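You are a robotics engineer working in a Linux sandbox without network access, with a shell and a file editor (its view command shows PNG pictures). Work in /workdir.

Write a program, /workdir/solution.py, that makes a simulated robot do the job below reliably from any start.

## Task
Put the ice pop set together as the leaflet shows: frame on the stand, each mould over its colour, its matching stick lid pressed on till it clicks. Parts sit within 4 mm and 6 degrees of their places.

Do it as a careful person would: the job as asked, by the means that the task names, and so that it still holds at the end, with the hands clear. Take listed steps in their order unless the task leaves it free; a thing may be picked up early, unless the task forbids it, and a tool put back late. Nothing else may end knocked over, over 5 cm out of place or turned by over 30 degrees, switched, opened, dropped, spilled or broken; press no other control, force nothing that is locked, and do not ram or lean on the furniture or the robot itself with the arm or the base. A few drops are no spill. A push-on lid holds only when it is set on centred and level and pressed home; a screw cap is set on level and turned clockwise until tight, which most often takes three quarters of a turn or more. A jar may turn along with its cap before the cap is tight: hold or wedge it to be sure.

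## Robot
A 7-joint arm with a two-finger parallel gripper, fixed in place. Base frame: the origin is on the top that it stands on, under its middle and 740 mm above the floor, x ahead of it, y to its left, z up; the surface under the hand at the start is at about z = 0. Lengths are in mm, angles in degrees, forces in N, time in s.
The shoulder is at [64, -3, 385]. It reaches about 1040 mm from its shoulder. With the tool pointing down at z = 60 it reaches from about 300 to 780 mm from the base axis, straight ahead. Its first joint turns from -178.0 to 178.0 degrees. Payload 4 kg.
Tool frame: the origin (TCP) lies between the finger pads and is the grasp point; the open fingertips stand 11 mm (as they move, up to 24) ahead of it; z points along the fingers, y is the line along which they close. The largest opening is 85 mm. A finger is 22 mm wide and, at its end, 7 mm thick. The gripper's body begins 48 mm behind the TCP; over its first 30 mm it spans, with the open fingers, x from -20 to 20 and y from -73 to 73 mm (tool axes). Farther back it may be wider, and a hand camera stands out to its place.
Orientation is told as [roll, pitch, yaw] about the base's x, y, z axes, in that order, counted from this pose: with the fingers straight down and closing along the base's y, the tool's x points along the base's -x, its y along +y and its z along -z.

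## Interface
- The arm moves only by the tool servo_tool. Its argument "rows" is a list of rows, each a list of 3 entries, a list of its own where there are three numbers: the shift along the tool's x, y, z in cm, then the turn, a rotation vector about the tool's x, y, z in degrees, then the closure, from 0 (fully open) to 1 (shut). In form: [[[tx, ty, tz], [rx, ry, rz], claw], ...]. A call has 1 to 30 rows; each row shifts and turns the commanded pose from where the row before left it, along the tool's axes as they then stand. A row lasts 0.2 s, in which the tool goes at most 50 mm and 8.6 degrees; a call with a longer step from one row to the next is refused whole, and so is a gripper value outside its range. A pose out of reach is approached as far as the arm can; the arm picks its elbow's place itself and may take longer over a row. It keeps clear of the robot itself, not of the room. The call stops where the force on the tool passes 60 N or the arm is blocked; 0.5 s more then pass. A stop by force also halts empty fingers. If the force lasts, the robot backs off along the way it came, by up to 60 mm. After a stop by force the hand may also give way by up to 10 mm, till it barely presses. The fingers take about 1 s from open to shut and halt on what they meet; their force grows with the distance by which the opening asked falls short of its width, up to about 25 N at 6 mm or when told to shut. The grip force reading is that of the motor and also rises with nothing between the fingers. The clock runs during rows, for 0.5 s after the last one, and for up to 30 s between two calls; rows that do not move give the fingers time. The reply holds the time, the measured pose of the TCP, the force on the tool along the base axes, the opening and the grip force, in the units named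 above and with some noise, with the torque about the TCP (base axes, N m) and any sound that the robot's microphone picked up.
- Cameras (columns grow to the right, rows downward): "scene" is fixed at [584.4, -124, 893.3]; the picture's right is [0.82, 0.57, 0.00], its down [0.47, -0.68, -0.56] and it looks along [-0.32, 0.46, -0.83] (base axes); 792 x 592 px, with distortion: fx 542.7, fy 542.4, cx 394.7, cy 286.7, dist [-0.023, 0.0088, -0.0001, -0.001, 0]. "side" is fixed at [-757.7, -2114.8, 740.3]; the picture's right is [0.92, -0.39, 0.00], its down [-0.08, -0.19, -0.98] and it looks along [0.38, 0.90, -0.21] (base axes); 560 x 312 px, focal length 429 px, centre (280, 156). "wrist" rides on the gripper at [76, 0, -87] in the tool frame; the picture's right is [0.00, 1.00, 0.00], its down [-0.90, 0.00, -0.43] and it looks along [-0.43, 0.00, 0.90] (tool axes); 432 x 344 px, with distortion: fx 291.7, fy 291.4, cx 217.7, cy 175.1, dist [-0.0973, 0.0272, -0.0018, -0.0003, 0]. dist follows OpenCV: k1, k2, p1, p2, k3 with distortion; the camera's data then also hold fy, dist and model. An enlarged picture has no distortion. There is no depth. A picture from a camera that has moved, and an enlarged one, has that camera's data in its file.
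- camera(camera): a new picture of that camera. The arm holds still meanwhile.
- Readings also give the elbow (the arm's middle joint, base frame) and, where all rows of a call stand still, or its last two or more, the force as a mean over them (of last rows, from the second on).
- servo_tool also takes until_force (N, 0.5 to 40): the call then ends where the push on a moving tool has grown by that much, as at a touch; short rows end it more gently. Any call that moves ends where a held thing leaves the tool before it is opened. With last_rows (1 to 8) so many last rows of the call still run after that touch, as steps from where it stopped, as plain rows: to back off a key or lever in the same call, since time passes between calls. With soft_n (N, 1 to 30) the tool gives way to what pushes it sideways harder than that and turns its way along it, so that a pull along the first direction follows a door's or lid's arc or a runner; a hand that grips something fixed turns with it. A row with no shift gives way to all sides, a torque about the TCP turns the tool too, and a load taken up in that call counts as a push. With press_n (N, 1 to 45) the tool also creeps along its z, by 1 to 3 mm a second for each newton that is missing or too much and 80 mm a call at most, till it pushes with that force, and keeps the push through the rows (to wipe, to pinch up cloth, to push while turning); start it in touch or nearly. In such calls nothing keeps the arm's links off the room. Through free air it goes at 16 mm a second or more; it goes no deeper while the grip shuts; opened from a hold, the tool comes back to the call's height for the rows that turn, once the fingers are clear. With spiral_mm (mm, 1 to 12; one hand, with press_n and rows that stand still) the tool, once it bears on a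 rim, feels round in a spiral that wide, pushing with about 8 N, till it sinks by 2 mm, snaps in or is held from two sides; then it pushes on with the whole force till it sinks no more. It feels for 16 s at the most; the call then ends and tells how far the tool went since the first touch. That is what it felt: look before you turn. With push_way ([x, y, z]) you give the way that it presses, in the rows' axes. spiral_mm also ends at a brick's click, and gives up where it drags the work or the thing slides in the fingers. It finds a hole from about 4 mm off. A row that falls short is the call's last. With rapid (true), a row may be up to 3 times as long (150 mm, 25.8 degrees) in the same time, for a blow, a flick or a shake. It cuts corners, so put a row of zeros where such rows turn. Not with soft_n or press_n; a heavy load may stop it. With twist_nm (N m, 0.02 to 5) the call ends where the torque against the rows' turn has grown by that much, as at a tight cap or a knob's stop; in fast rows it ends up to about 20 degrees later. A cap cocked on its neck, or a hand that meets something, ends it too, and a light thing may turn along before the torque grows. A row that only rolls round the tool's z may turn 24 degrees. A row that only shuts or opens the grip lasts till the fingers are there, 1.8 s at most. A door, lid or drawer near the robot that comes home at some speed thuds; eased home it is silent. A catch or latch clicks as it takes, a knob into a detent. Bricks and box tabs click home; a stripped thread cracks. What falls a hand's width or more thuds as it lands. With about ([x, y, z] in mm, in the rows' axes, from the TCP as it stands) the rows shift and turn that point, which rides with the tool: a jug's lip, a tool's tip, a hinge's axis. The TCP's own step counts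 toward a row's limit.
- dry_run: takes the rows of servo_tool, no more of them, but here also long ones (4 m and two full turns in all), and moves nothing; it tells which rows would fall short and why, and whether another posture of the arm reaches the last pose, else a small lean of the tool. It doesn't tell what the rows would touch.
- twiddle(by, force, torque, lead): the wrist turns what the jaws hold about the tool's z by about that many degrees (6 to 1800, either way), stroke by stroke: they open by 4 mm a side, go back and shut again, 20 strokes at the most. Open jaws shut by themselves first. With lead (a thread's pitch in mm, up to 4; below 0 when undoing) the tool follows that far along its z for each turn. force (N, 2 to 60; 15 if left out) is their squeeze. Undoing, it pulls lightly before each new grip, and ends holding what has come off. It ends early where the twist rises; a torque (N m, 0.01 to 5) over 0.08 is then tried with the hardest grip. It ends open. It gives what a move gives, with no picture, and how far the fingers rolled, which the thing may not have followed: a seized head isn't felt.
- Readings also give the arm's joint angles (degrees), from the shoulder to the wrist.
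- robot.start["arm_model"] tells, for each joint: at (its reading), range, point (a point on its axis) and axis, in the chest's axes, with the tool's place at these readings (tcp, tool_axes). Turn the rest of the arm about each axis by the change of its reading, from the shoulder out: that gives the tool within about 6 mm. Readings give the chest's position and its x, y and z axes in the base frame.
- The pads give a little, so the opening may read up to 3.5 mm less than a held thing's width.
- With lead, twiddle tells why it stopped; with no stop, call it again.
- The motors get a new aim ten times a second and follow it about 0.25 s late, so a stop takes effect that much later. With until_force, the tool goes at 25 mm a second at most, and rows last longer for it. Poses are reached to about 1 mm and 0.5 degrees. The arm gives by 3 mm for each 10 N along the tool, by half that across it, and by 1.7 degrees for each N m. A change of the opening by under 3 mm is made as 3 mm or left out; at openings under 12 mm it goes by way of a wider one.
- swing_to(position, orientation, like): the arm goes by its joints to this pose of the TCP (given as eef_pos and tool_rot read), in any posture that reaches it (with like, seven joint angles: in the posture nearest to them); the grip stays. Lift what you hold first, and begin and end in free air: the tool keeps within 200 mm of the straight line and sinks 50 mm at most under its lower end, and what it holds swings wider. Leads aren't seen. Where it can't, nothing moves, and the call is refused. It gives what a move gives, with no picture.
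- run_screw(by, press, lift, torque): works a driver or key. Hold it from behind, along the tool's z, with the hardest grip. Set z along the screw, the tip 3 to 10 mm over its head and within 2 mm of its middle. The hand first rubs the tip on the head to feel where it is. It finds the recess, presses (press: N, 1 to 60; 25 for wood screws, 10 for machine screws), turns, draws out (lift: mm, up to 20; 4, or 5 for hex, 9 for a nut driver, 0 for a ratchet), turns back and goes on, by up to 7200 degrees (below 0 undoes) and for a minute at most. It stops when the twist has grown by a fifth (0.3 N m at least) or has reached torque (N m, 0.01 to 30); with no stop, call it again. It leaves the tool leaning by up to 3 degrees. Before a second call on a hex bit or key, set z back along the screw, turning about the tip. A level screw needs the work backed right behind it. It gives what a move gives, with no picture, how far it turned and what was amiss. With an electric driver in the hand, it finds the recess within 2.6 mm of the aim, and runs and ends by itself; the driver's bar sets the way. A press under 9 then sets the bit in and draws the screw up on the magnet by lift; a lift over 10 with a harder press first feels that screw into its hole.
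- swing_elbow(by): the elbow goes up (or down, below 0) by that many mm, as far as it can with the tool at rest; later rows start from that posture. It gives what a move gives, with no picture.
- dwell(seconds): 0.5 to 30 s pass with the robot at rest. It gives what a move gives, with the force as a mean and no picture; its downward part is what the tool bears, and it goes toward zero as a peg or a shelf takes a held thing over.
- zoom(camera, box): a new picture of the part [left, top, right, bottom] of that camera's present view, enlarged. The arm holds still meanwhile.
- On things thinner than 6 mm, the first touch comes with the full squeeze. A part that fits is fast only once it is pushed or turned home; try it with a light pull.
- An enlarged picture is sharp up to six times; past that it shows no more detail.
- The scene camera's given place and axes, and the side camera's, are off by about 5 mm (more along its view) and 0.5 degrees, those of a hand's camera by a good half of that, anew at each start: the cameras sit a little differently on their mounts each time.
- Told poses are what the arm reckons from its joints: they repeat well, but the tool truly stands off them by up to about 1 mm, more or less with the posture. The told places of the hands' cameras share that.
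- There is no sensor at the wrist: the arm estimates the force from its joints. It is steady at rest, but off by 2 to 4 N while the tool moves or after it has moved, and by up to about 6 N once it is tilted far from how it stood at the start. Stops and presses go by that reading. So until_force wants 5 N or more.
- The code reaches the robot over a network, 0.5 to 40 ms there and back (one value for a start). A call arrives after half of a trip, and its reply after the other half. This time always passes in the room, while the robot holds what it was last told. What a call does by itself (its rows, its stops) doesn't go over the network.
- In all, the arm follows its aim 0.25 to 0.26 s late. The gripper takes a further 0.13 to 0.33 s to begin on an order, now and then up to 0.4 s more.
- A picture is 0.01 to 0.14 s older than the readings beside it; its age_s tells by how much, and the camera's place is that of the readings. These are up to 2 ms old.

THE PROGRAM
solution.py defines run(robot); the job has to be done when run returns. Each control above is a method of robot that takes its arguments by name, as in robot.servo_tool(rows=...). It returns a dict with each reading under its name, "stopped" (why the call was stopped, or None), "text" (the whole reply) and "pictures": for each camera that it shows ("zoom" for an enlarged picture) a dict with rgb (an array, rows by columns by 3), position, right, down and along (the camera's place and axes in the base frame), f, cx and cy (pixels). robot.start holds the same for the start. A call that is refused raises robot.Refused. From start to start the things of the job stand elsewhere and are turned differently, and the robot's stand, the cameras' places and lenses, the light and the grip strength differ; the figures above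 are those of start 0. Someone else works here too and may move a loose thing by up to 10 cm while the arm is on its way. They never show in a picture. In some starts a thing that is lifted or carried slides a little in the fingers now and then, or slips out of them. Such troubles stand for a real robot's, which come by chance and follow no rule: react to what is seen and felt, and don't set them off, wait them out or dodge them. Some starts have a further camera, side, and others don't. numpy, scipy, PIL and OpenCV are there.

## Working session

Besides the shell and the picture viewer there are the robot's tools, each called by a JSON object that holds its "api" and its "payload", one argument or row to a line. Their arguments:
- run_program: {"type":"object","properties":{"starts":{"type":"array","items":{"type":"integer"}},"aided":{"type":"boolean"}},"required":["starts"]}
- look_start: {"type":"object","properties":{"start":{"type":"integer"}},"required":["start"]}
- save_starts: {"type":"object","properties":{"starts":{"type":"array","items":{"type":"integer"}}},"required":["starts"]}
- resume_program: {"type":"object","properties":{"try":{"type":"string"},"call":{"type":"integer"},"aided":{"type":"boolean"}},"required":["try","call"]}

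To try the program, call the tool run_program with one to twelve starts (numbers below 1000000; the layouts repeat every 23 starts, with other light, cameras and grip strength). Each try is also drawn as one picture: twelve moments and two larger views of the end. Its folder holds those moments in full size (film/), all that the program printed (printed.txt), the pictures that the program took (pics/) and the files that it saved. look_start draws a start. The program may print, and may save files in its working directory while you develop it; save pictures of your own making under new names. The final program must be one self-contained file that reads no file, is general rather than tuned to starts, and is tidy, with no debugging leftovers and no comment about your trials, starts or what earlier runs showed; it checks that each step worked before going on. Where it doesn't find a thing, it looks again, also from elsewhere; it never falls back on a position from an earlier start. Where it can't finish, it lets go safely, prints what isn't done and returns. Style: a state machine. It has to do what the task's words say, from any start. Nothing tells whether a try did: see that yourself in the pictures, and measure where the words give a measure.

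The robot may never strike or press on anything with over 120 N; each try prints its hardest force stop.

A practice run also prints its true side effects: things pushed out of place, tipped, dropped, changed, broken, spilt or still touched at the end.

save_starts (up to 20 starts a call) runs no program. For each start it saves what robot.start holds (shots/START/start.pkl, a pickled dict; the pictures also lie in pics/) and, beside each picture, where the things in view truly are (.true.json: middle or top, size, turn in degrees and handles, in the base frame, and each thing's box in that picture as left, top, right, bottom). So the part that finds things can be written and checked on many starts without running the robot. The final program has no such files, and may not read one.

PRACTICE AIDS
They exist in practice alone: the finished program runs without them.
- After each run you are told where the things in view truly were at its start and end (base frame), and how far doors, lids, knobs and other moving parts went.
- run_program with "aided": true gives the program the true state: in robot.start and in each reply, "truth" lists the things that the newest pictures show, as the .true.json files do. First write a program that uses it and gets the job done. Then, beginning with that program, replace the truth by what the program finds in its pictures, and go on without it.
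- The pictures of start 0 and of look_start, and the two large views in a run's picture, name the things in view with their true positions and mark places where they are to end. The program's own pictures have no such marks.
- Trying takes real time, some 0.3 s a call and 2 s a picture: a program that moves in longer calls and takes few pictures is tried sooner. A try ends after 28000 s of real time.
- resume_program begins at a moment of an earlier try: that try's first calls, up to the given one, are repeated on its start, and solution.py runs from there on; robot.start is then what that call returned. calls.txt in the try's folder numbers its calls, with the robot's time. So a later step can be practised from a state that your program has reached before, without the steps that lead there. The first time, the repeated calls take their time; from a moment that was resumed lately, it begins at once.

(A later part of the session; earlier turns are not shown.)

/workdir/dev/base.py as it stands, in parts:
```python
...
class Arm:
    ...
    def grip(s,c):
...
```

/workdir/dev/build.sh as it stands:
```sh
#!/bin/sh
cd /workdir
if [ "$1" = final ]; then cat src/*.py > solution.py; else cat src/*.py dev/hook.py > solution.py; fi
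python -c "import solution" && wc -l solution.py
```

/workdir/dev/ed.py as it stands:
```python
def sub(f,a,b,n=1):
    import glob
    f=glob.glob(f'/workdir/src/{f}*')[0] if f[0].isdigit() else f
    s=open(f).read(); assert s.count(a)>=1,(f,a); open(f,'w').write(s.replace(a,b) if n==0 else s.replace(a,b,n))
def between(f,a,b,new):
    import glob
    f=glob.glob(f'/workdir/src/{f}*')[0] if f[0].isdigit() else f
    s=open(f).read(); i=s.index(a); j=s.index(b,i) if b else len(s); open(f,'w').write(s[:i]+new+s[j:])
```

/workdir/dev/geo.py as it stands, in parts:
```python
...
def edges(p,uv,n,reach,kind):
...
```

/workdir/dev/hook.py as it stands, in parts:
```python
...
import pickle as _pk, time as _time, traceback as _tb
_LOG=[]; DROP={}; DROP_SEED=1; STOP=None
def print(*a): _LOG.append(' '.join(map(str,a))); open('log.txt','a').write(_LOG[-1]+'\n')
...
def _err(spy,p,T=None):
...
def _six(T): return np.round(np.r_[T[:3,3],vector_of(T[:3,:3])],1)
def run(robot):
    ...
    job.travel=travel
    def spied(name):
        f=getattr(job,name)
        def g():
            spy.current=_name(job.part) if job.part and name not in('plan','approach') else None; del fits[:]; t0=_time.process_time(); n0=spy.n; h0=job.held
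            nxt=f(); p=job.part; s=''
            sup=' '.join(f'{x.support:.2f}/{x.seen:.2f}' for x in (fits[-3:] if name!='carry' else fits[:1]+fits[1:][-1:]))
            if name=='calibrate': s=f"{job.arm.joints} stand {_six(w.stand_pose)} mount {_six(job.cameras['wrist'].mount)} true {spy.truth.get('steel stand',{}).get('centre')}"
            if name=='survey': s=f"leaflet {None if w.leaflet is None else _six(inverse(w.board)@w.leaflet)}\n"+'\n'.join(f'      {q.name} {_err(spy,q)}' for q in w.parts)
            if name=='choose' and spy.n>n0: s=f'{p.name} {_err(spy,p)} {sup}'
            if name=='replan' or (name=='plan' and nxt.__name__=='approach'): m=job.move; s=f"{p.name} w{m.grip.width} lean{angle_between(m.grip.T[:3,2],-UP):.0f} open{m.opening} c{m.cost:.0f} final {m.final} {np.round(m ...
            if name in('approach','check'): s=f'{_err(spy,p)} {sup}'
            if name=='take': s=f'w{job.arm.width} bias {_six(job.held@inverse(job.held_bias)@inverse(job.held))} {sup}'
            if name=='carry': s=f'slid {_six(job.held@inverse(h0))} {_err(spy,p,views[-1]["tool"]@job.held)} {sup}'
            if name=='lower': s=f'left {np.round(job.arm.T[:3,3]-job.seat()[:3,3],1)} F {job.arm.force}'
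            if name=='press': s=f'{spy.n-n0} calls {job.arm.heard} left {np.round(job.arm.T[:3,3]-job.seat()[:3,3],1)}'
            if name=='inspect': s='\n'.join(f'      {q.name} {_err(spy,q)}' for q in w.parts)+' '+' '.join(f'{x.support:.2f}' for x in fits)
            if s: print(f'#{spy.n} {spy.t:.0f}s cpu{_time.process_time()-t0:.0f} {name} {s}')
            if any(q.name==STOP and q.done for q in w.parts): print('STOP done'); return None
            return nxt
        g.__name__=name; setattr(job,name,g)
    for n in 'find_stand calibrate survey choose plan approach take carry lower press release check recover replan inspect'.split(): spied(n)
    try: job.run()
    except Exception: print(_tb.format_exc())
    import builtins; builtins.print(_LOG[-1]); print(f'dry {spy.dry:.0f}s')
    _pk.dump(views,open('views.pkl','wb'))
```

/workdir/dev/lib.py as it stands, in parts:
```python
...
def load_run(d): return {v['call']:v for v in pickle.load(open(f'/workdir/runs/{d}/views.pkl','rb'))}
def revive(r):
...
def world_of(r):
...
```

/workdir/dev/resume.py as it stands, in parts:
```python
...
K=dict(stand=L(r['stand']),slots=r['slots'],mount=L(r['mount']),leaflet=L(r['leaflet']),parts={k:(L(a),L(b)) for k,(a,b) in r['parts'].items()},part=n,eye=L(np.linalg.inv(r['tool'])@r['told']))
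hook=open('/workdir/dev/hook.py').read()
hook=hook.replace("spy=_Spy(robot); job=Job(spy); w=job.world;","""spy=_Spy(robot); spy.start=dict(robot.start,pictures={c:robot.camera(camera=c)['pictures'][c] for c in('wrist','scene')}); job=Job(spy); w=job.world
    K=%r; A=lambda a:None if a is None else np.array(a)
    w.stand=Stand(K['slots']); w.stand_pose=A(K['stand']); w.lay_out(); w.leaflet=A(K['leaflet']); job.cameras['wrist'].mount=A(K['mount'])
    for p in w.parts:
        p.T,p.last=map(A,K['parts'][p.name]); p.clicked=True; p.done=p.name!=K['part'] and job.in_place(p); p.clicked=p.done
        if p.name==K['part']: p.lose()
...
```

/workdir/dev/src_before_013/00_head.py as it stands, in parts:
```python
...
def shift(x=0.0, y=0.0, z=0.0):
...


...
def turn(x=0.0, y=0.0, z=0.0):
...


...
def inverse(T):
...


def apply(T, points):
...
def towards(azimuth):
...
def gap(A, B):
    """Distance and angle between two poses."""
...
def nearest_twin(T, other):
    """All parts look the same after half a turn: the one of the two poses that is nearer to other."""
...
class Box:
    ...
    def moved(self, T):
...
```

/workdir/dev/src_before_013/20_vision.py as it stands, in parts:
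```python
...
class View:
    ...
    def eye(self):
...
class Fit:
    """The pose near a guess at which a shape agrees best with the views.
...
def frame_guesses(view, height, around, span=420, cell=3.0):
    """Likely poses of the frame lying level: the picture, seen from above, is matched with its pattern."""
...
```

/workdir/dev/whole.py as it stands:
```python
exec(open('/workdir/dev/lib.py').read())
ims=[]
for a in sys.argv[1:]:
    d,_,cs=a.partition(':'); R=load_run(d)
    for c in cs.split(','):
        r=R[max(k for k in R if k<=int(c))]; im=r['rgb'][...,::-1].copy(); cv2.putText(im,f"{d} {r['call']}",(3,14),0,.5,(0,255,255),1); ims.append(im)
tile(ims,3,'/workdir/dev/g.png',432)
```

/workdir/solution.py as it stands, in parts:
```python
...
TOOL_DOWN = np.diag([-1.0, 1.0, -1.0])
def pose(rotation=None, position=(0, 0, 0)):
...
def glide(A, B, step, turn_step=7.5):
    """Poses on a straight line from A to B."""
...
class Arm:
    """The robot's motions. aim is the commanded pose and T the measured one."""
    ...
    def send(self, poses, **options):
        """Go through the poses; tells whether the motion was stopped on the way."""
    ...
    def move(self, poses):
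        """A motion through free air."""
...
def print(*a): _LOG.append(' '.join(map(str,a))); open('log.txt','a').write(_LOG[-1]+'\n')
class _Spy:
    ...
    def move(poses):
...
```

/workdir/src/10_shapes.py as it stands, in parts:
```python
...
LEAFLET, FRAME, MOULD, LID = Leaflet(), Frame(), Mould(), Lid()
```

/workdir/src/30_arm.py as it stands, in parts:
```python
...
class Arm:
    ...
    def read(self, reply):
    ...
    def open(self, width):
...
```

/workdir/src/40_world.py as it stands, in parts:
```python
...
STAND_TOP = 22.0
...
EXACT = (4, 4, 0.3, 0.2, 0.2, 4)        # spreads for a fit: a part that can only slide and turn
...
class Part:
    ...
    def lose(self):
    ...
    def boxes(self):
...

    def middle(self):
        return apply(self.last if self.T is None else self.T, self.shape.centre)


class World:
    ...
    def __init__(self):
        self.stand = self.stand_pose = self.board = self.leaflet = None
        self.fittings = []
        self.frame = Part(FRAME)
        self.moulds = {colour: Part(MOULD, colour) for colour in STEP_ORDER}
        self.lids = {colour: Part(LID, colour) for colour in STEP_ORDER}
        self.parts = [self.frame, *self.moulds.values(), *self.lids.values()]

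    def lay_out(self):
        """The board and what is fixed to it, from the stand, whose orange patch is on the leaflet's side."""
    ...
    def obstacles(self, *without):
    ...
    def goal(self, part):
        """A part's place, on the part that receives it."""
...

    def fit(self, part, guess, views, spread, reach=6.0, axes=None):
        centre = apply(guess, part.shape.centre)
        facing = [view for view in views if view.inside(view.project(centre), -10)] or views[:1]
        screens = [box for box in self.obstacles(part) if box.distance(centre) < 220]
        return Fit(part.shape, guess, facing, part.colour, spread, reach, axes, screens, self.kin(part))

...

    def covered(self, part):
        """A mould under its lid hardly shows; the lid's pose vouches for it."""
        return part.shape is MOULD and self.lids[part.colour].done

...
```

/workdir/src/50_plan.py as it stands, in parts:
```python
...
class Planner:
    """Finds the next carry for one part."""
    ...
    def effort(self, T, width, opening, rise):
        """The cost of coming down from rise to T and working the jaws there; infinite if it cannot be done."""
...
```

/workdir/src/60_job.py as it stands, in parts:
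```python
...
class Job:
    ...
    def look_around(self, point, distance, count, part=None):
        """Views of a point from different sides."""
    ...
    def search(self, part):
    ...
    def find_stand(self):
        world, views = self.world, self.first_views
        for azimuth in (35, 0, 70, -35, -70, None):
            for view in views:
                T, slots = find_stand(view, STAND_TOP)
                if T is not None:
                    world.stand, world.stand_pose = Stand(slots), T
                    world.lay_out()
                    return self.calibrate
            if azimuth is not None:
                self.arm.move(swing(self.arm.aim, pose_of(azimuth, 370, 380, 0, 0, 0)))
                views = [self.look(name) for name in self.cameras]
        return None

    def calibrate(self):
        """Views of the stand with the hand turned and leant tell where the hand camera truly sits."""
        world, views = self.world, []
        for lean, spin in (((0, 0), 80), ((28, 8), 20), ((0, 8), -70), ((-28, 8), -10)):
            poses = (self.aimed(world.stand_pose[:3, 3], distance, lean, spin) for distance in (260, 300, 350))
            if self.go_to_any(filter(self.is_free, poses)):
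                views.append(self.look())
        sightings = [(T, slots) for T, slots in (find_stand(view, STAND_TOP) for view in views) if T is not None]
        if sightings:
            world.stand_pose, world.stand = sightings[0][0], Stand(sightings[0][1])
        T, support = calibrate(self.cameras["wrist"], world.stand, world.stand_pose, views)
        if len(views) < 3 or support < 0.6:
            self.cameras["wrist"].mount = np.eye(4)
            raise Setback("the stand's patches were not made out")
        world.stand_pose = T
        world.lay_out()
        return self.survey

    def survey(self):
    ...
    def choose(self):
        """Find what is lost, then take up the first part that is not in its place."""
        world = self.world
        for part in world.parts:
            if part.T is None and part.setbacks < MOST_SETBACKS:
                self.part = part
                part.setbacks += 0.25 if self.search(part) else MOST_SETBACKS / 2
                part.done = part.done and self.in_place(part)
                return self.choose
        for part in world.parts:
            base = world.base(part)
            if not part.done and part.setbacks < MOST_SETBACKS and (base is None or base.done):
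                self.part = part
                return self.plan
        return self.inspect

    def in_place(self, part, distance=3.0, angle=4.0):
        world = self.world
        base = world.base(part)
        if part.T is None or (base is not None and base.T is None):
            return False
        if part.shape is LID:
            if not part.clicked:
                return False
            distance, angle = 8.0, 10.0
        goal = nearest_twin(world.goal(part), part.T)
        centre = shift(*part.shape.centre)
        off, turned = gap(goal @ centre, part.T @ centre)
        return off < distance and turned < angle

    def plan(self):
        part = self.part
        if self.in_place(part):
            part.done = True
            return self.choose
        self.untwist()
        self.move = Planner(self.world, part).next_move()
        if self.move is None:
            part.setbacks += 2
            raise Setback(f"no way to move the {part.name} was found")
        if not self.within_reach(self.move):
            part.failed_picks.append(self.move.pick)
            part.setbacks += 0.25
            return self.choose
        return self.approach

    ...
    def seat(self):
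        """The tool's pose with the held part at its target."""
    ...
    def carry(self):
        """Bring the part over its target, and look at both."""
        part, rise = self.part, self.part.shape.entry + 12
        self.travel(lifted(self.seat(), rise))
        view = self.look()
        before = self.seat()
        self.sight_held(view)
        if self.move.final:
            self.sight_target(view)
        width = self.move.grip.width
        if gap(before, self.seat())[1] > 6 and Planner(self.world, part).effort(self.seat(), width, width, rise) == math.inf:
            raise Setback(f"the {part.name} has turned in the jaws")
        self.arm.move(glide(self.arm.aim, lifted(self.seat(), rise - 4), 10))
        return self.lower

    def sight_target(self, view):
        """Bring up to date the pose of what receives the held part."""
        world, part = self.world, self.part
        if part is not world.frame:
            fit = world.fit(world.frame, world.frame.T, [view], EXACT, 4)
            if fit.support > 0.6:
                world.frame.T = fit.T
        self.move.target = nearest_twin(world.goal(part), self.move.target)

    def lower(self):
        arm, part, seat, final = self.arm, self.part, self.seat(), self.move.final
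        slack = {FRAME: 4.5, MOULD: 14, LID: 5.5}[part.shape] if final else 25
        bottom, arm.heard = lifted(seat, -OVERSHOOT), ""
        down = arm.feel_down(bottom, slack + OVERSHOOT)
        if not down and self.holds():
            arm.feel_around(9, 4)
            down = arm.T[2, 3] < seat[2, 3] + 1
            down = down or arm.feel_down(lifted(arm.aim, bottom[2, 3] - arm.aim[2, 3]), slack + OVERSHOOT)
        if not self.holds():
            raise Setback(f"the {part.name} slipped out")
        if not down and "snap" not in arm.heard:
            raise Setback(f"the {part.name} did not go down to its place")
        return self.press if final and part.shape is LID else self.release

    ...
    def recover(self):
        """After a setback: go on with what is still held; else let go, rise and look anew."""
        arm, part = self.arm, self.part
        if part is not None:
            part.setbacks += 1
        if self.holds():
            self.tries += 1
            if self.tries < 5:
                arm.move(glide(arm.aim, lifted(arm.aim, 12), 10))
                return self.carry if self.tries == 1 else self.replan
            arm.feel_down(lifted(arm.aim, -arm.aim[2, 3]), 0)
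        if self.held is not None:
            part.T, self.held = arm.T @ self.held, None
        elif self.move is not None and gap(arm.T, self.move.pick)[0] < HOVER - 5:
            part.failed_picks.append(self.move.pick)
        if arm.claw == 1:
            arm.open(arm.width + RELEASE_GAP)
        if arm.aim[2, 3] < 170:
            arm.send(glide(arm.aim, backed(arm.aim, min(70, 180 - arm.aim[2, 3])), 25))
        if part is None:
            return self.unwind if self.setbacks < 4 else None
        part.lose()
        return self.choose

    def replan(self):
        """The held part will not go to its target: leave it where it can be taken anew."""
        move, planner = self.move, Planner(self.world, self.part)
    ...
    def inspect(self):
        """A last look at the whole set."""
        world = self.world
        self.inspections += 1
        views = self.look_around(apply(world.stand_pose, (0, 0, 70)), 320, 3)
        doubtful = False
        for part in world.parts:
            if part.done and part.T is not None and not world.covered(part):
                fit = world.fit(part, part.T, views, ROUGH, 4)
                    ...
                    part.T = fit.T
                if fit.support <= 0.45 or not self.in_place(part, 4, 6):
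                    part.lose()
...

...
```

{"api": "resume_program", "payload": {
  "try": "016_start4",
  "call": 462,
  "aided": true
}}

```text
start 4: the program ran to its end; ended at 609 s after 72 calls; force stops 0; side effects: none; picture: runs/025_start4/film.png
truly, at the start (base frame, mm): white frame middle [455.0, 320.0, 34.0], turned -90.0 degrees; red pop mould middle [495.0, 581.0, 57.0], turned 102.0 degrees; orange pop mould middle [252.0, 543.0, 57.0], turned 88.0 degrees; yellow pop mould middle [506.0, 647.0, 57.0], turned 100.0 degrees; green pop mould middle [384.0, 689.0, 57.0], turned 23.0 degrees; blue pop mould middle [466.0, 699.0, 57.0], turned -174.0 degrees; purple pop mould middle [219.0, 599.0, 57.0], turned 166.0 degrees; red stick lid middle [295.0, 0.0, 66.0], turned -90.0 degrees; orange stick lid middle [445.0, 85.0, 66.0], turned -90.0 degrees; yellow stick lid middle [370.0, 85.0, 66.0], turned -90.0 degrees; green stick lid middle [445.0, 0.0, 66.0], turned -90.0 degrees; blue stick lid middle [295.0, 85.0, 66.0], turned -90.0 degrees; purple stick lid middle [370.0, 0.0, 66.0], turned -90.0 degrees; leaflet middle [654.0, 337.0, 133.0], turned -91.0 degrees; grey prep board middle [350.0, 320.0, 36.0], turned -90.0 degrees
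truly, at the end (base frame, mm): white frame middle [276.0, 320.0, 72.0], turned -90.0 degrees; red pop mould middle [312.0, 388.0, 65.0], turned -90.0 degrees; orange pop mould middle [312.0, 321.0, 65.0], turned -90.0 degrees; yellow pop mould middle [311.0, 251.0, 65.0], turned -90.0 degrees; green pop mould middle [240.0, 388.0, 65.0], turned 90.0 degrees; blue pop mould middle [239.0, 321.0, 65.0], turned 90.0 degrees; purple pop mould middle [240.0, 252.0, 65.0], turned 90.0 degrees; red stick lid middle [295.0, 0.0, 66.0], turned -90.0 degrees; orange stick lid middle [445.0, 85.0, 66.0], turned -90.0 degrees; yellow stick lid middle [370.0, 85.0, 66.0], turned -90.0 degrees; green stick lid middle [445.0, 0.0, 66.0], turned -90.0 degrees; blue stick lid middle [295.0, 85.0, 66.0], turned -90.0 degrees; purple stick lid middle [370.0, 0.0, 66.0], turned -90.0 degrees; steel stand middle [275.0, 320.0, 43.0], turned -90.0 degrees; grey prep board middle [350.0, 320.0, 36.0], turned -90.0 degrees; leaflet middle [654.0, 337.0, 133.0], turned -91.0 degrees
Not done: yellow lid, orange lid, red lid, purple lid, blue lid, green lid
```

```bash
cd /workdir; cut -c1-170 runs/025_start4/log.txt | head -30
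```

```text
#12 528s cpu1 choose green mould [407.3 569.9  31.4] y-1.9 t87.1 ERR [-0.7 -0.1 -0.6] -0.9 tilt 89 0.01/1.00 0.87/0.96 0.73/0.95
#13 528s cpu11 plan green mould w43 lean75 open65 c241 final False [425. 483.  24.]
#18 545s cpu0 approach [407.3 569.6  31.2] y-1.8 t87.2 ERR [-0.7 -0.4 -0.8] -0.8 tilt 89 0.83/0.78
#22 550s cpu0 take w41.9 bias [-0.7 -0.  -1.2  0.  -0.1 -0. ] 0.90/0.27
#27 558s cpu4 carry slid [-1.   0.1  1.3  0.   0.3 -0.1] [424.7 440.2  78.6] y-0.1 t89.3 ERR [-0.3  0.2 -2.4] -0.1 tilt 90 0.94/0.40 0.00/1.00
#28 561s cpu0 lower left [ 0.6  0.3 -2.2] F [ 0.4 -0.5  1.3]
#31 563s cpu0 check [424.4 440.4  24.9] y-0.1 t89.1 ERR [-0.6  0.4 -0.1] -0.1 tilt 89 0.87/1.00
#32 563s cpu3 plan green mould w44 lean40 open66 c75 final False [425. 440.  14.]
#37 570s cpu0 approach [424.6 440.7  24.8] y-0.1 t89.0 ERR [-0.4  0.7 -0.2] -0.1 tilt 89 0.87/1.00
#41 575s cpu0 take w43.7 bias [-0.  0. -0.  0.  0.  0.] 0.95/0.78
#46 583s cpu3 carry slid [ 2.   0.1  0.3 -0.1 -1.7  0.1] [424.  439.8 111.9] y30.0 t1.7 ERR [-0.  -1.2 -1.1] -0.0 tilt 0 0.95/0.77 0.08/0.73
#47 586s cpu0 lower left [ 0.7  0.7 -1.2] F [-1.9 -2.2  6.3]
#50 589s cpu0 check [425.1 440.9  56.2] y29.8 t0.2 ERR [ 0.1 -0.1 -0.8] -0.2 tilt 0 0.79/1.00
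#51 589s cpu0 plan green mould w24 lean0 open46 c2 final True [239. 389.  22.]
#56 594s cpu0 approach [425.2 441.5  56.2] y30.1 t0.2 ERR [ 0.2  0.5 -0.8] 0.1 tilt 0 0.95/1.00
#60 599s cpu0 take w23.6 bias [-0.2 -0.   0.4 -0.   0.4 -0. ] 0.90/0.58
#66 604s cpu0 carry slid [ 0.2 -0.  -0.3 -0.   0.   0. ] [238.8 388.8 119.8] y90.0 t0.1 ERR [-0.2  0.8 -0.2] -0.0 tilt 0 0.90/0.58 0.95/0.26
#67 607s cpu0 lower left [0.  0.3 0.6] F [-0.5 -0.3 -0.1]
#70 609s cpu0 check [239.7 388.6  64.1] y89.5 t0.0 ERR [-0.3  0.6 -0.9] -0.5 tilt 0 0.83/1.00
STOP done
Not done: yellow lid, orange lid, red lid, purple lid, blue lid, green lid
dry 9s
```

```bash
cd /workdir; cat src/*.py > solution.py; cat >> solution.py <<'E'

def run(robot):
    arm=Arm(robot); tr=robot.start['truth']; tr=tr['things'] if isinstance(tr,dict) else tr
    f=[t for t in tr if t['name']=='white frame'][0]['centre']; x,y=f[0]-180,f[1]
    arm.claw=1
    T=pose(TOOL_DOWN,(x,y-108+5,250))
    arm.move(glide(arm.aim,T,40))
    arm.move(glide(arm.aim,pose(TOOL_DOWN,(x,y-108,70)),30))
    arm.send(glide(arm.aim,pose(TOOL_DOWN,(x+60,y-108,70)),4),until_force=35)
    print(arm.reply['text'][:500])
    arm.send(glide(arm.aim,pose(TOOL_DOWN,(x,y-108,90)),20))
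    arm.send(glide(arm.aim,pose(TOOL_DOWN,(x,y-108,300)),30))
E
```

```text
(no output)
```

{"api": "run_program", "payload": {
  "starts": [4],
  "aided": true
}}

```text
start 4: the program ran to its end; ended at 11 s after 5 calls; force stops 0; side effects: none; picture: runs/026_start4/film.png
truly, at the start (base frame, mm): white frame middle [455.0, 320.0, 34.0], turned -90.0 degrees; red pop mould middle [495.0, 581.0, 57.0], turned 102.0 degrees; orange pop mould middle [252.0, 543.0, 57.0], turned 88.0 degrees; yellow pop mould middle [506.0, 647.0, 57.0], turned 100.0 degrees; green pop mould middle [384.0, 689.0, 57.0], turned 23.0 degrees; blue pop mould middle [466.0, 699.0, 57.0], turned -174.0 degrees; purple pop mould middle [219.0, 599.0, 57.0], turned 166.0 degrees; red stick lid middle [295.0, 0.0, 66.0], turned -90.0 degrees; orange stick lid middle [445.0, 85.0, 66.0], turned -90.0 degrees; yellow stick lid middle [370.0, 85.0, 66.0], turned -90.0 degrees; green stick lid middle [445.0, 0.0, 66.0], turned -90.0 degrees; blue stick lid middle [295.0, 85.0, 66.0], turned -90.0 degrees; purple stick lid middle [370.0, 0.0, 66.0], turned -90.0 degrees; leaflet middle [654.0, 337.0, 133.0], turned -91.0 degrees; grey prep board middle [350.0, 320.0, 36.0], turned -90.0 degrees
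truly, at the end (base frame, mm): white frame middle [455.0, 320.0, 34.0], turned -90.0 degrees; red pop mould middle [495.0, 581.0, 57.0], turned 102.0 degrees; orange pop mould middle [252.0, 543.0, 57.0], turned 88.0 degrees; yellow pop mould middle [506.0, 647.0, 57.0], turned 100.0 degrees; green pop mould middle [384.0, 689.0, 57.0], turned 23.0 degrees; blue pop mould middle [466.0, 699.0, 57.0], turned -174.0 degrees; purple pop mould middle [219.0, 599.0, 57.0], turned 166.0 degrees; red stick lid middle [295.0, 0.0, 66.0], turned -90.0 degrees; orange stick lid middle [445.0, 85.0, 66.0], turned -90.0 degrees; yellow stick lid middle [370.0, 85.0, 66.0], turned -90.0 degrees; green stick lid middle [445.0, 0.0, 66.0], turned -90.0 degrees; blue stick lid middle [295.0, 85.0, 66.0], turned -90.0 degrees; purple stick lid middle [370.0, 0.0, 66.0], turned -90.0 degrees; grey prep board middle [350.0, 320.0, 36.0], turned -90.0 degrees; steel stand middle [288.0, 316.0, 43.0], turned -84.0 degrees; leaflet middle [654.0, 337.0, 133.0], turned -91.0 degrees
t: 8.0
eef_pos: [333.0, 212.5, 70.4]
tool_rot: [0.0, 0.4, 0.0]
force: [-5.5, 1.6, 0.7]
moment: [-0.2, 0.22, 0.07]
grip_width: 0.0
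grip_force: 33.8
joint angles: [20.0, 47.1, -24.2, 125.2, 59.3, 20.1, 85.3]
elbow: [350.0, 99.1, 673.0]
joints allow a turn about the tool's z of: [360.0, -110.0]
chest position: [-0.0, 0.2, 385.0]
chest axes: [[1.0, 0.0, 0.0], [0.0, 1.0, 0.0], [0.0, 0.0, 1.0]]
```

```bash
cd /workdir; python3 - <<'E'
import glob,re,numpy as np
S=[]
for f in glob.glob('runs/01[1-9]_*/log.txt'):
    final=False;who=''
    for l in open(f):
        m=re.search(r' (re)?plan (.*?) w\d+.* final (True|False)',l)
        if m: final=m[3]=='True'; who=m[2]
        if ' carry slid' in l and final and who!='frame':
            a,b=l.split()[-1].split('/'); S.append((float(a),float(b),who,f[5:-8],l.split()[0]))
S.sort(); print(len(S)); print(*S[:12],sep='\n'); print(sorted(S,key=lambda s:s[1])[:4])
E
cat > dev/t14.py <<'E'
exec(open('/workdir/dev/lib.py').read())
for d in sys.argv[1:]:
    R=load_run(d); r=[v for v in R.values() if v['part']=='frame' and v['held'] is not None][-1]; v=revive(r); w,P=world_of(r); w.frame.T=r['tool']@r['held']
    out=[]
    for D in (np.eye(4),shift(8,0),shift(0,15),shift(40,30),shift(68,0)):
        f=Fit(w.stand,w.stand_pose@D,[v],None,EXACT,4,None,w.frame.boxes()); out.append(f'{f.support:.2f}/{f.seen:.2f}/{f.points:.0f} {gap(f.T,w.stand_pose)[0]:.1f}')
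    print(d,r['call'],' | '.join(out))
E
python3 dev/t14.py 019_start1001 019_start2517 019_start33333 019_start48211 019_start70707 019_start91919 019_start123456; python3 dev/whole.py 019_start1001:51 019_start33333:51 019_start70707:51
```

```text
572
(0.83, 0.23, 'green lid', '019_start654321', '#300')
(0.84, 0.18, 'green lid', '011_start6', '#329')
(0.84, 0.33, 'green mould', '012_start7', '#152')
(0.85, 0.18, 'green lid', '011_start202', '#313')
(0.86, 0.18, 'green lid', '019_start48211', '#301')
(0.86, 0.22, 'green lid', '012_start7', '#526')
(0.86, 0.37, 'red lid', '011_start14', '#196')
(0.87, 0.18, 'green lid', '011_start22', '#303')
(0.87, 0.27, 'yellow lid', '018_start20', '#412')
(0.88, 0.35, 'red lid', '016_start4', '#561')
(0.89, 0.18, 'green lid', '019_start70707', '#302')
(0.89, 0.23, 'green mould', '012_start16', '#134')
[(0.96, 0.1, 'green lid', '015_start12', '#542'), (0.97, 0.11, 'red lid', '019_start57002', '#350'), (0.97, 0.12, 'red lid', '019_start654321', '#233'), (0.98, 0.12, 'blue lid', '011_start303', '#253')]
019_start1001 51 0.99/0.25/43 0.1 | 0.98/0.25/43 0.1 | 0.08/0.18/3 13.6 | 0.00/0.11/0 50.0 | 0.00/0.10/0 68.0
019_start2517 51 0.99/0.26/46 0.3 | 0.99/0.26/46 0.3 | 0.11/0.19/4 15.0 | 0.00/0.14/0 50.0 | 0.00/0.11/0 68.0
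019_start33333 52 0.98/0.25/43 0.1 | 0.98/0.25/43 0.1 | 0.12/0.19/4 12.4 | 0.00/0.12/0 50.0 | 0.00/0.11/0 68.0
019_start48211 51 0.98/0.24/41 0.6 | 0.98/0.24/41 0.5 | 0.11/0.17/3 13.1 | 0.00/0.14/0 50.0 | 0.00/0.11/0 68.0
019_start70707 51 0.98/0.24/41 0.3 | 0.98/0.24/41 0.3 | 0.06/0.17/2 15.0 | 0.00/0.14/0 50.0 | 0.00/0.11/0 68.0
019_start91919 51 0.98/0.26/44 0.2 | 0.98/0.26/44 0.2 | 0.08/0.20/3 15.0 | 0.00/0.13/0 50.0 | 0.00/0.12/0 68.0
019_start123456 51 0.99/0.24/42 0.4 | 0.99/0.24/42 0.5 | 0.08/0.17/2 15.0 | 0.00/0.14/0 50.0 | 0.00/0.11/0 68.0
```

View /workdir/dev/g.png

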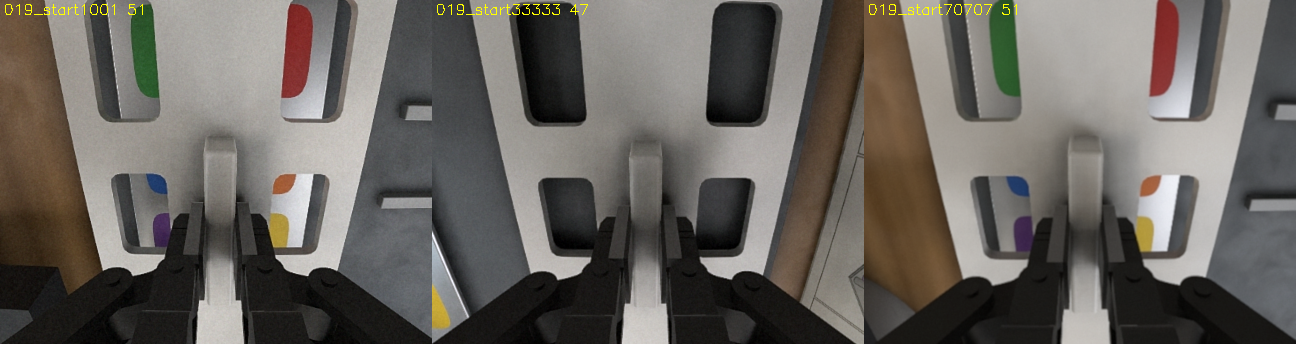

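```bash
cd /workdir; cp -r src dev/src_before_027; python3 - <<'E'
exec(open('/workdir/dev/ed.py').read())
sub('40','''    def covered(self, part):''','''    def follow_stand(self, views, widely=False):
        """Bring up to date where the stand is, with all that it bears; tells whether it was made out.

        It shows by its patches or, once the frame is on it, by the frame's edges.
        """
        framed = self.frame.done and self.frame.T is not None
        known = self.frame.T if framed else self.stand_pose
        guesses = [known]
        for view in views if widely else ():
            guesses += frame_guesses(view, known[2, 3], known[:3, 3], 270) if framed else find_stand(view, STAND_TOP)[:1]
        shape, screens = (FRAME, self.obstacles(self.frame)) if framed else (self.stand, self.frame.boxes())
        fit = max((Fit(shape, nearest_twin(T, known), views, None, EXACT, 8 if widely else 4, None, screens)
                   for T in guesses if T is not None), key=merit)
        if fit.support < 0.55:
            return False
        if framed:
            self.frame.T = fit.T
        if not framed or not self.in_place(self.frame, 3, 2):
            motion = fit.T @ inverse(known)
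            self.stand_pose = motion @ self.stand_pose
            for part in self.parts:
                if part.done and part.colour:
                    part.T = motion @ part.latest()
        return True

    def covered(self, part):''')
sub('40','''    def middle(self):
        return apply(self.last if self.T is None else self.T, self.shape.centre)
''','''    def latest(self):
        return self.last if self.T is None else self.T

    def middle(self):
        return apply(self.latest(), self.shape.centre)
''')
sub('40','''    def fit(self, part, guess, views''','''    def in_place(self, part, distance=3.0, angle=4.0):
        """Whether a part sits in its place; a lid does if it has clicked and is still on its mould."""
        base = self.base(part)
        if part.T is None or (base is not None and base.T is None):
            return False
        if part.shape is LID:
            if not part.clicked:
                return False
            distance, angle = 8.0, 10.0
        centre = shift(*part.shape.centre)
        off, turned = gap(nearest_twin(self.goal(part), part.T) @ centre, part.T @ centre)
        return off < distance and turned < angle

    def fit(self, part, guess, views''')
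sub('40','''                    part.lose()
''','''                    part.lose()
                    self.stand_in_doubt |= part.done
''')
sub('40','''        self.fittings = []
''','''        self.fittings, self.stand_in_doubt = [], False
''')
between('60','''    def in_place(self, part''','''    def plan(self):''','''    def review(self):
        """See whether the stand has been moved."""
        world = self.world
        views = self.look_around(apply(world.stand_pose, (0, 0, 40)), 400, 2)
        if views and not world.follow_stand(views, widely=True) and world.frame.done:
            world.frame.lose()
        world.stand_in_doubt = False
        return self.choose

''')
sub('60','part.done and self.in_place(part)','part.done and world.in_place(part)')
sub('60','        if self.in_place(part):','        if self.world.in_place(part):')
sub('60','not self.in_place(part, 4, 6)','not world.in_place(part, 4, 6)')
sub('60','''        world = self.world
        for part in world.parts:
            if part.T is None and part.setbacks''','''        world = self.world
        if world.stand_in_doubt:
            return self.review
        for part in world.parts:
            if part.T is None and part.setbacks''')
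between('60','''        if self.move.final:
            self.sight_target(view)''','''        if gap(before, self.seat())''','''        if move.final:
            if not world.follow_stand([view]):
                world.stand_in_doubt = True
                self.move = dataclasses.replace(move, target=self.origin, final=False)
                return self.carry
            move.target = nearest_twin(world.goal(part), move.target)
        width = move.grip.width
''')
sub('60','''        """Bring the part over its target, and look at both."""
        part, rise = self.part, self.part.shape.entry + 12
''','''        """Bring the part over its target, and look at both. If the stand is not there, put the part back."""
        world, part, move, rise = self.world, self.part, self.move, self.part.shape.entry + 12
''')
sub('60','Planner(self.world, part).effort(self.seat()','Planner(world, part).effort(self.seat()')
between('60','''    def sight_target(self, view):''','''    def lower(self):''','')
sub('60','''        part.lose()
        return self.choose

    def replan''','''        part.lose()
        self.world.stand_in_doubt = True
        return self.choose

    def replan''')
sub('60','''        doubtful = False
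''','''        if views:
            world.follow_stand(views, widely=True)
        doubtful = False
''')
sub('60','''        world, views = self.world, self.first_views
''','''        world, views, self.first_views = self.world, self.first_views, []
''')
sub('60','''        world, views = self.world, []
        for lean, spin in''','''        world, views, first = self.world, [], self.world.stand_pose
        for lean, spin in''')
sub('60','''        world.stand_pose = T
        world.lay_out()
        return self.survey''','''        world.stand_pose = T
        if gap(T, first)[0] < 30:       # else the stand has been moved and no longer tells where the board is
            world.lay_out()
        return self.survey''')

h='/workdir/dev/hook.py'
sub(h,"'find_stand calibrate survey","'find_stand calibrate survey review")
sub(h,"            if name=='survey':","            if name=='review': s=f\"stand {_six(w.stand_pose)} true {spy.truth.get('steel stand',{}).get('centre')} frame {_err(spy,w.frame)}\"\n            if name=='survey':")
sub(h,"STOP=None","STOP=None; SHIFTS=3")
sub(h,'''    def spied(name):''','''    ot2=job.travel; nth=[0]; when=set(rng.choice(26,SHIFTS,replace=False).tolist()); print('shift at',when)
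    def travel2(target):
        p=job.part
        if nth[0] in when:
            st=w.stand_pose; a=rng.random()*360; d=rng.uniform(8,100); kind=rng.random()
            if kind<.65 or job.held is not None:
                d=min(d,70); M=shift(*st[:3,3]+d*towards(a))@turn(z=rng.uniform(-12,12))@shift(*-st[:3,3]); w.stand_pose=M@st
                for q in w.parts:
                    if q.done and q.T is not None: q.T=M@q.T
                if job.move.final:
                    job.move.target=M@job.move.target
                    if job.held is not None: target=M@target
                print(f'      #{spy.n} INJECTED stand belief shift {d:.0f} at {a:.0f}, held {job.held is not None}')
            else:
                c=p.middle(); M=shift(*c+d*towards(a))@turn(z=rng.uniform(-30,30))@shift(*-c); p.T=M@p.T; job.move.pick=M@job.move.pick; target=M@target
                print(f'      #{spy.n} INJECTED {p.name} belief shift {d:.0f} at {a:.0f}')
        nth[0]+=1
        return ot2(target)
    job.travel=travel2
    def spied(name):''')
sub('/workdir/dev/resume.py','job.in_place(p)','w.in_place(p)')
E
dev/build.sh; sed -n '/def carry/,/def lower/p' src/60_job.py
```

```text
1900 solution.py
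    def carry(self):
        """Bring the part over its target, and look at both. If the stand is not there, put the part back."""
        world, part, move, rise = self.world, self.part, self.move, self.part.shape.entry + 12
        self.travel(lifted(self.seat(), rise))
        view = self.look()
        before = self.seat()
        self.sight_held(view)
        if move.final:
            if not world.follow_stand([view]):
                world.stand_in_doubt = True
                self.move = dataclasses.replace(move, target=self.origin, final=False)
                return self.carry
            move.target = nearest_twin(world.goal(part), move.target)
        width = move.grip.width
        if gap(before, self.seat())[1] > 6 and Planner(world, part).effort(self.seat(), width, width, rise) == math.inf:
            raise Setback(f"the {part.name} has turned in the jaws")
        self.arm.move(glide(self.arm.aim, lifted(self.seat(), rise - 4), 10))
        return self.lower

    def lower(self):
```

```bash
cd /workdir; ls; ls dev src; wc -l src/*.py; cat dev/build.sh; cat dev/hook.py
```

```text
dev
pics
runs
shots
solution.py
src
start0
dev:
base.py
build.sh
cam.py
col.py
drops.sh
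ed.py
g.png
g1.png
g2.png
geo.py
gg.py
grid.py
grip_a.png
grip_b.png
hook.py
hooked_016.py
lib.py
m0.png
m1.png
m2.png
m3.png
mont.py
odd.py
open0.png
open100.png
open30.png
open55.png
rect.py
resume.py
run_tour.py
see.py
src_before_013
src_before_027
t1.py
t10.py
t11.py
t12.py
t13.py
t14.py
t2.py
t3.py
t4.py
t5.py
t6.py
t7.py
t8.py
t9.py
tt.py
whole.py

src:
00_head.py
10_shapes.py
20_vision.py
30_arm.py
40_world.py
50_plan.py
60_job.py
  154 src/00_head.py
  184 src/10_shapes.py
  360 src/20_vision.py
  204 src/30_arm.py
  211 src/40_world.py
  220 src/50_plan.py
  442 src/60_job.py
 1775 total
#!/bin/sh
cd /workdir
if [ "$1" = final ]; then cat src/*.py > solution.py; else cat src/*.py dev/hook.py > solution.py; fi
python -c "import solution" && wc -l solution.py


# ======== development hook (not part of the final program)
import pickle as _pk, time as _time, traceback as _tb
_LOG=[]; DROP={}; DROP_SEED=1; STOP=None; SHIFTS=3
def print(*a): _LOG.append(' '.join(map(str,a))); open('log.txt','a').write(_LOG[-1]+'\n')
class _Spy:
    def __init__(s,robot): s._r=robot; s.start=robot.start; s.Refused=robot.Refused; s.n=0; s.dry=0; s.j3=0; s.truth={}; s.ever={}; s.current=None; s.t=0; s.note(robot.start)
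    def note(s,r):
        s.t=r.get('t',s.t)
        if 'truth' in r and r.get('pictures'):
            tr=r['truth']; s.truth={t['name']:t for t in (tr['things'] if isinstance(tr,dict) else tr)}
            for k,t in s.truth.items():
                o=s.ever.get(k)
                if o and k!=s.current and np.linalg.norm(np.subtract(o['centre'],t['centre']))>6: print(f"      #{s.n} ! MOVED {k} {o['centre']} y{o['yaw']} t{o['tilt']} -> {t['centre']} y{t['yaw']} t{t['tilt']}")
                s.ever[k]=t
    def __getattr__(s,k):
        f=getattr(s._r,k)
        def g(**kw):
            s.n+=1; t0=_time.time(); r=f(**kw); s.note(r)
            if k=='dry_run':
                s.dry+=_time.time()-t0
                if 'would fall short' in r: print(f'      #{s.n} ! DRY {len(kw["rows"])} rows', r['would fall short'][:170])
                return r
            if k=='swing_to': print(f'      #{s.n} ! SWING',r['joint angles'])
            odd={a:b for a,b in r.items() if a not in s.start and a not in('mean force','truth','stopped') and not a.startswith(('joints allow','stopped in row'))}
            if k!='camera' and (odd or (r['stopped'] and 'as much as was asked' not in r['stopped'])): print(f'      #{s.n} !',(r['stopped'] or '')[:150],str(odd)[:250],r['eef_pos'],r['force'],r['grip_width'])
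            return r
        return g
def _name(p): return 'white frame' if p.colour is None else p.colour+(' pop mould' if p.shape is MOULD else ' stick lid')
def _err(spy,p,T=None):
    T=p.T if T is None else T
    if T is None: return 'lost'
    c=apply(T,{FRAME:(0,0,6),MOULD:(0,0,42.5),LID:(0,0,-14)}[p.shape]); t=spy.truth.get(_name(p))
    s=f'{np.round(c,1)} y{heading(T[:3,0]):.1f} t{angle_between(T[:3,2],UP):.1f}'
    if t: s+=f" ERR {np.round(c-t['centre'],1)} {(heading(T[:3,0])-t['yaw']+90)%180-90:.1f} tilt {t['tilt']}"
    return s
def _six(T): return np.round(np.r_[T[:3,3],vector_of(T[:3,:3])],1)
def run(robot):
    np.set_printoptions(suppress=True,linewidth=200)
    spy=_Spy(robot); job=Job(spy); w=job.world; fits=[]; views=[]
    of=w.fit
    def fit(*a,**k):
        f=of(*a,**k); fits.append(f); return f
    w.fit=fit
    ol=job.look
    def look(*a):
        before={p.name for p in w.parts if p.T is not None}
        v=ol(*a); v.call=spy.n
        gone=before-{p.name for p in w.parts if p.T is not None}
        if gone: print(f'      #{spy.n} gone',gone)
        views.append(dict(call=spy.n,cam=a[0] if a else 'wrist',told=v.told,focal=v.focal,middle=v.middle,dist=v.dist,rgb=np.clip(v.rgb,0,255).astype(np.uint8),tool=job.arm.T,width=job.arm.width,mount=v.camera.mount,parts={p.name:(p.T,p.last) for p in w.parts},held=job.held,part=job.part and job.part.name,truth=spy.truth,stand=w.stand_pose,slots=w.stand and w.stand.slots,board=w.board,leaflet=w.leaflet))
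        return v
    job.look=look
    it=job.arm.is_twisted
    def tw():
        r=it()
        if r: print(f'      #{spy.n} ! twisted',job.arm.joints,job.arm.elbow)
        return r
    job.arm.is_twisted=tw
    om=job.arm.move
    def move(poses):
        try: om(poses)
        except Setback: print(f'      #{spy.n} ! move off {np.round(job.arm.T[:3,3]-poses[-1][:3,3],1)} {gap(job.arm.T,poses[-1])[1]:.1f} joints {job.arm.joints} F {job.arm.force}'); raise
    job.arm.move=move
    rng=np.random.default_rng(int(spy.start['pictures']['scene']['rgb'].astype(np.int64).sum())+DROP_SEED); dropped=set(); ot=job.travel
    def travel(target):
        p=job.part
        if job.held is None or p.name in dropped or not job.move.final: return ot(target)
        dropped.add(p.name)
        if rng.random()>=DROP.get(p.shape.name,0): return ot(target)
        legs=route(job.arm.aim,target,loaded_skin(p.shape,inverse(job.held),job.move.grip.width),w.obstacles(p))
        poses=sum(legs,[]); k=int(rng.integers(max(0,len(legs[0])-2),len(poses)-(0 if p.shape is FRAME else 2))); rows=[]; arm=job.arm
        for i,T in enumerate((poses+poses[-1:]*3)[:k+3]):
            step,arm.aim=inverse(arm.aim)@T,T
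            rows.append([(step[:3,3]/10).tolist(),vector_of(step[:3,:3]).tolist(),1.0 if i<k else 1-(job.move.grip.width+14)/WIDEST])
        for i in range(0,len(rows),30): arm.read(spy.servo_tool(rows=rows[i:i+30]))
        arm.aim=arm.T; arm.claw=1-(job.move.grip.width+14)/WIDEST; arm.send([arm.aim]*3); arm.close()
        raise Setback(f'INJECTED drop of {p.name} at row {k} of {len(poses)}')
    job.travel=travel
    ot2=job.travel; nth=[0]; when=set(rng.choice(26,SHIFTS,replace=False).tolist()); print('shift at',when)
    def travel2(target):
        p=job.part
        if nth[0] in when:
            st=w.stand_pose; a=rng.random()*360; d=rng.uniform(8,100); kind=rng.random()
            if kind<.65 or job.held is not None:
                d=min(d,70); M=shift(*st[:3,3]+d*towards(a))@turn(z=rng.uniform(-12,12))@shift(*-st[:3,3]); w.stand_pose=M@st
                for q in w.parts:
                    if q.done and q.T is not None: q.T=M@q.T
                if job.move.final:
                    job.move.target=M@job.move.target
                    if job.held is not None: target=M@target
                print(f'      #{spy.n} INJECTED stand belief shift {d:.0f} at {a:.0f}, held {job.held is not None}')
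            else:
                c=p.middle(); M=shift(*c+d*towards(a))@turn(z=rng.uniform(-30,30))@shift(*-c); p.T=M@p.T; job.move.pick=M@job.move.pick; target=M@target
                print(f'      #{spy.n} INJECTED {p.name} belief shift {d:.0f} at {a:.0f}')
        nth[0]+=1
        return ot2(target)
    job.travel=travel2
    def spied(name):
        f=getattr(job,name)
        def g():
            spy.current=_name(job.part) if job.part and name not in('plan','approach') else None; del fits[:]; t0=_time.process_time(); n0=spy.n; h0=job.held
            nxt=f(); p=job.part; s=''
            sup=' '.join(f'{x.support:.2f}/{x.seen:.2f}' for x in (fits[-3:] if name!='carry' else fits[:1]+fits[1:][-1:]))
            if name=='calibrate': s=f"{job.arm.joints} stand {_six(w.stand_pose)} mount {_six(job.cameras['wrist'].mount)} true {spy.truth.get('steel stand',{}).get('centre')}"
            if name=='review': s=f"stand {_six(w.stand_pose)} true {spy.truth.get('steel stand',{}).get('centre')} frame {_err(spy,w.frame)}"
            if name=='survey': s=f"leaflet {None if w.leaflet is None else _six(inverse(w.board)@w.leaflet)}\n"+'\n'.join(f'      {q.name} {_err(spy,q)}' for q in w.parts)
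            if name=='choose' and spy.n>n0: s=f'{p.name} {_err(spy,p)} {sup}'
            if name=='replan' or (name=='plan' and nxt.__name__=='approach'): m=job.move; s=f"{p.name} w{m.grip.width} lean{angle_between(m.grip.T[:3,2],-UP):.0f} open{m.opening} c{m.cost:.0f} final {m.final} {np.round(m.target[:3,3])}"
            if name in('approach','check'): s=f'{_err(spy,p)} {sup}'
            if name=='take': s=f'w{job.arm.width} bias {_six(job.held@inverse(job.held_bias)@inverse(job.held))} {sup}'
            if name=='carry': s=f'slid {_six(job.held@inverse(h0))} {_err(spy,p,views[-1]["tool"]@job.held)} {sup}'
            if name=='lower': s=f'left {np.round(job.arm.T[:3,3]-job.seat()[:3,3],1)} F {job.arm.force}'
            if name=='press': s=f'{spy.n-n0} calls {job.arm.heard} left {np.round(job.arm.T[:3,3]-job.seat()[:3,3],1)}'
            if name=='inspect': s='\n'.join(f'      {q.name} {_err(spy,q)}' for q in w.parts)+' '+' '.join(f'{x.support:.2f}' for x in fits)
            if s: print(f'#{spy.n} {spy.t:.0f}s cpu{_time.process_time()-t0:.0f} {name} {s}')
            if any(q.name==STOP and q.done for q in w.parts): print('STOP done'); return None
            return nxt
        g.__name__=name; setattr(job,name,g)
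    for n in 'find_stand calibrate survey review choose plan approach take carry lower press release check recover replan inspect'.split(): spied(n)
    try: job.run()
    except Exception: print(_tb.format_exc())
    import builtins; builtins.print(_LOG[-1]); print(f'dry {spy.dry:.0f}s')
    _pk.dump(views,open('views.pkl','wb'))
```

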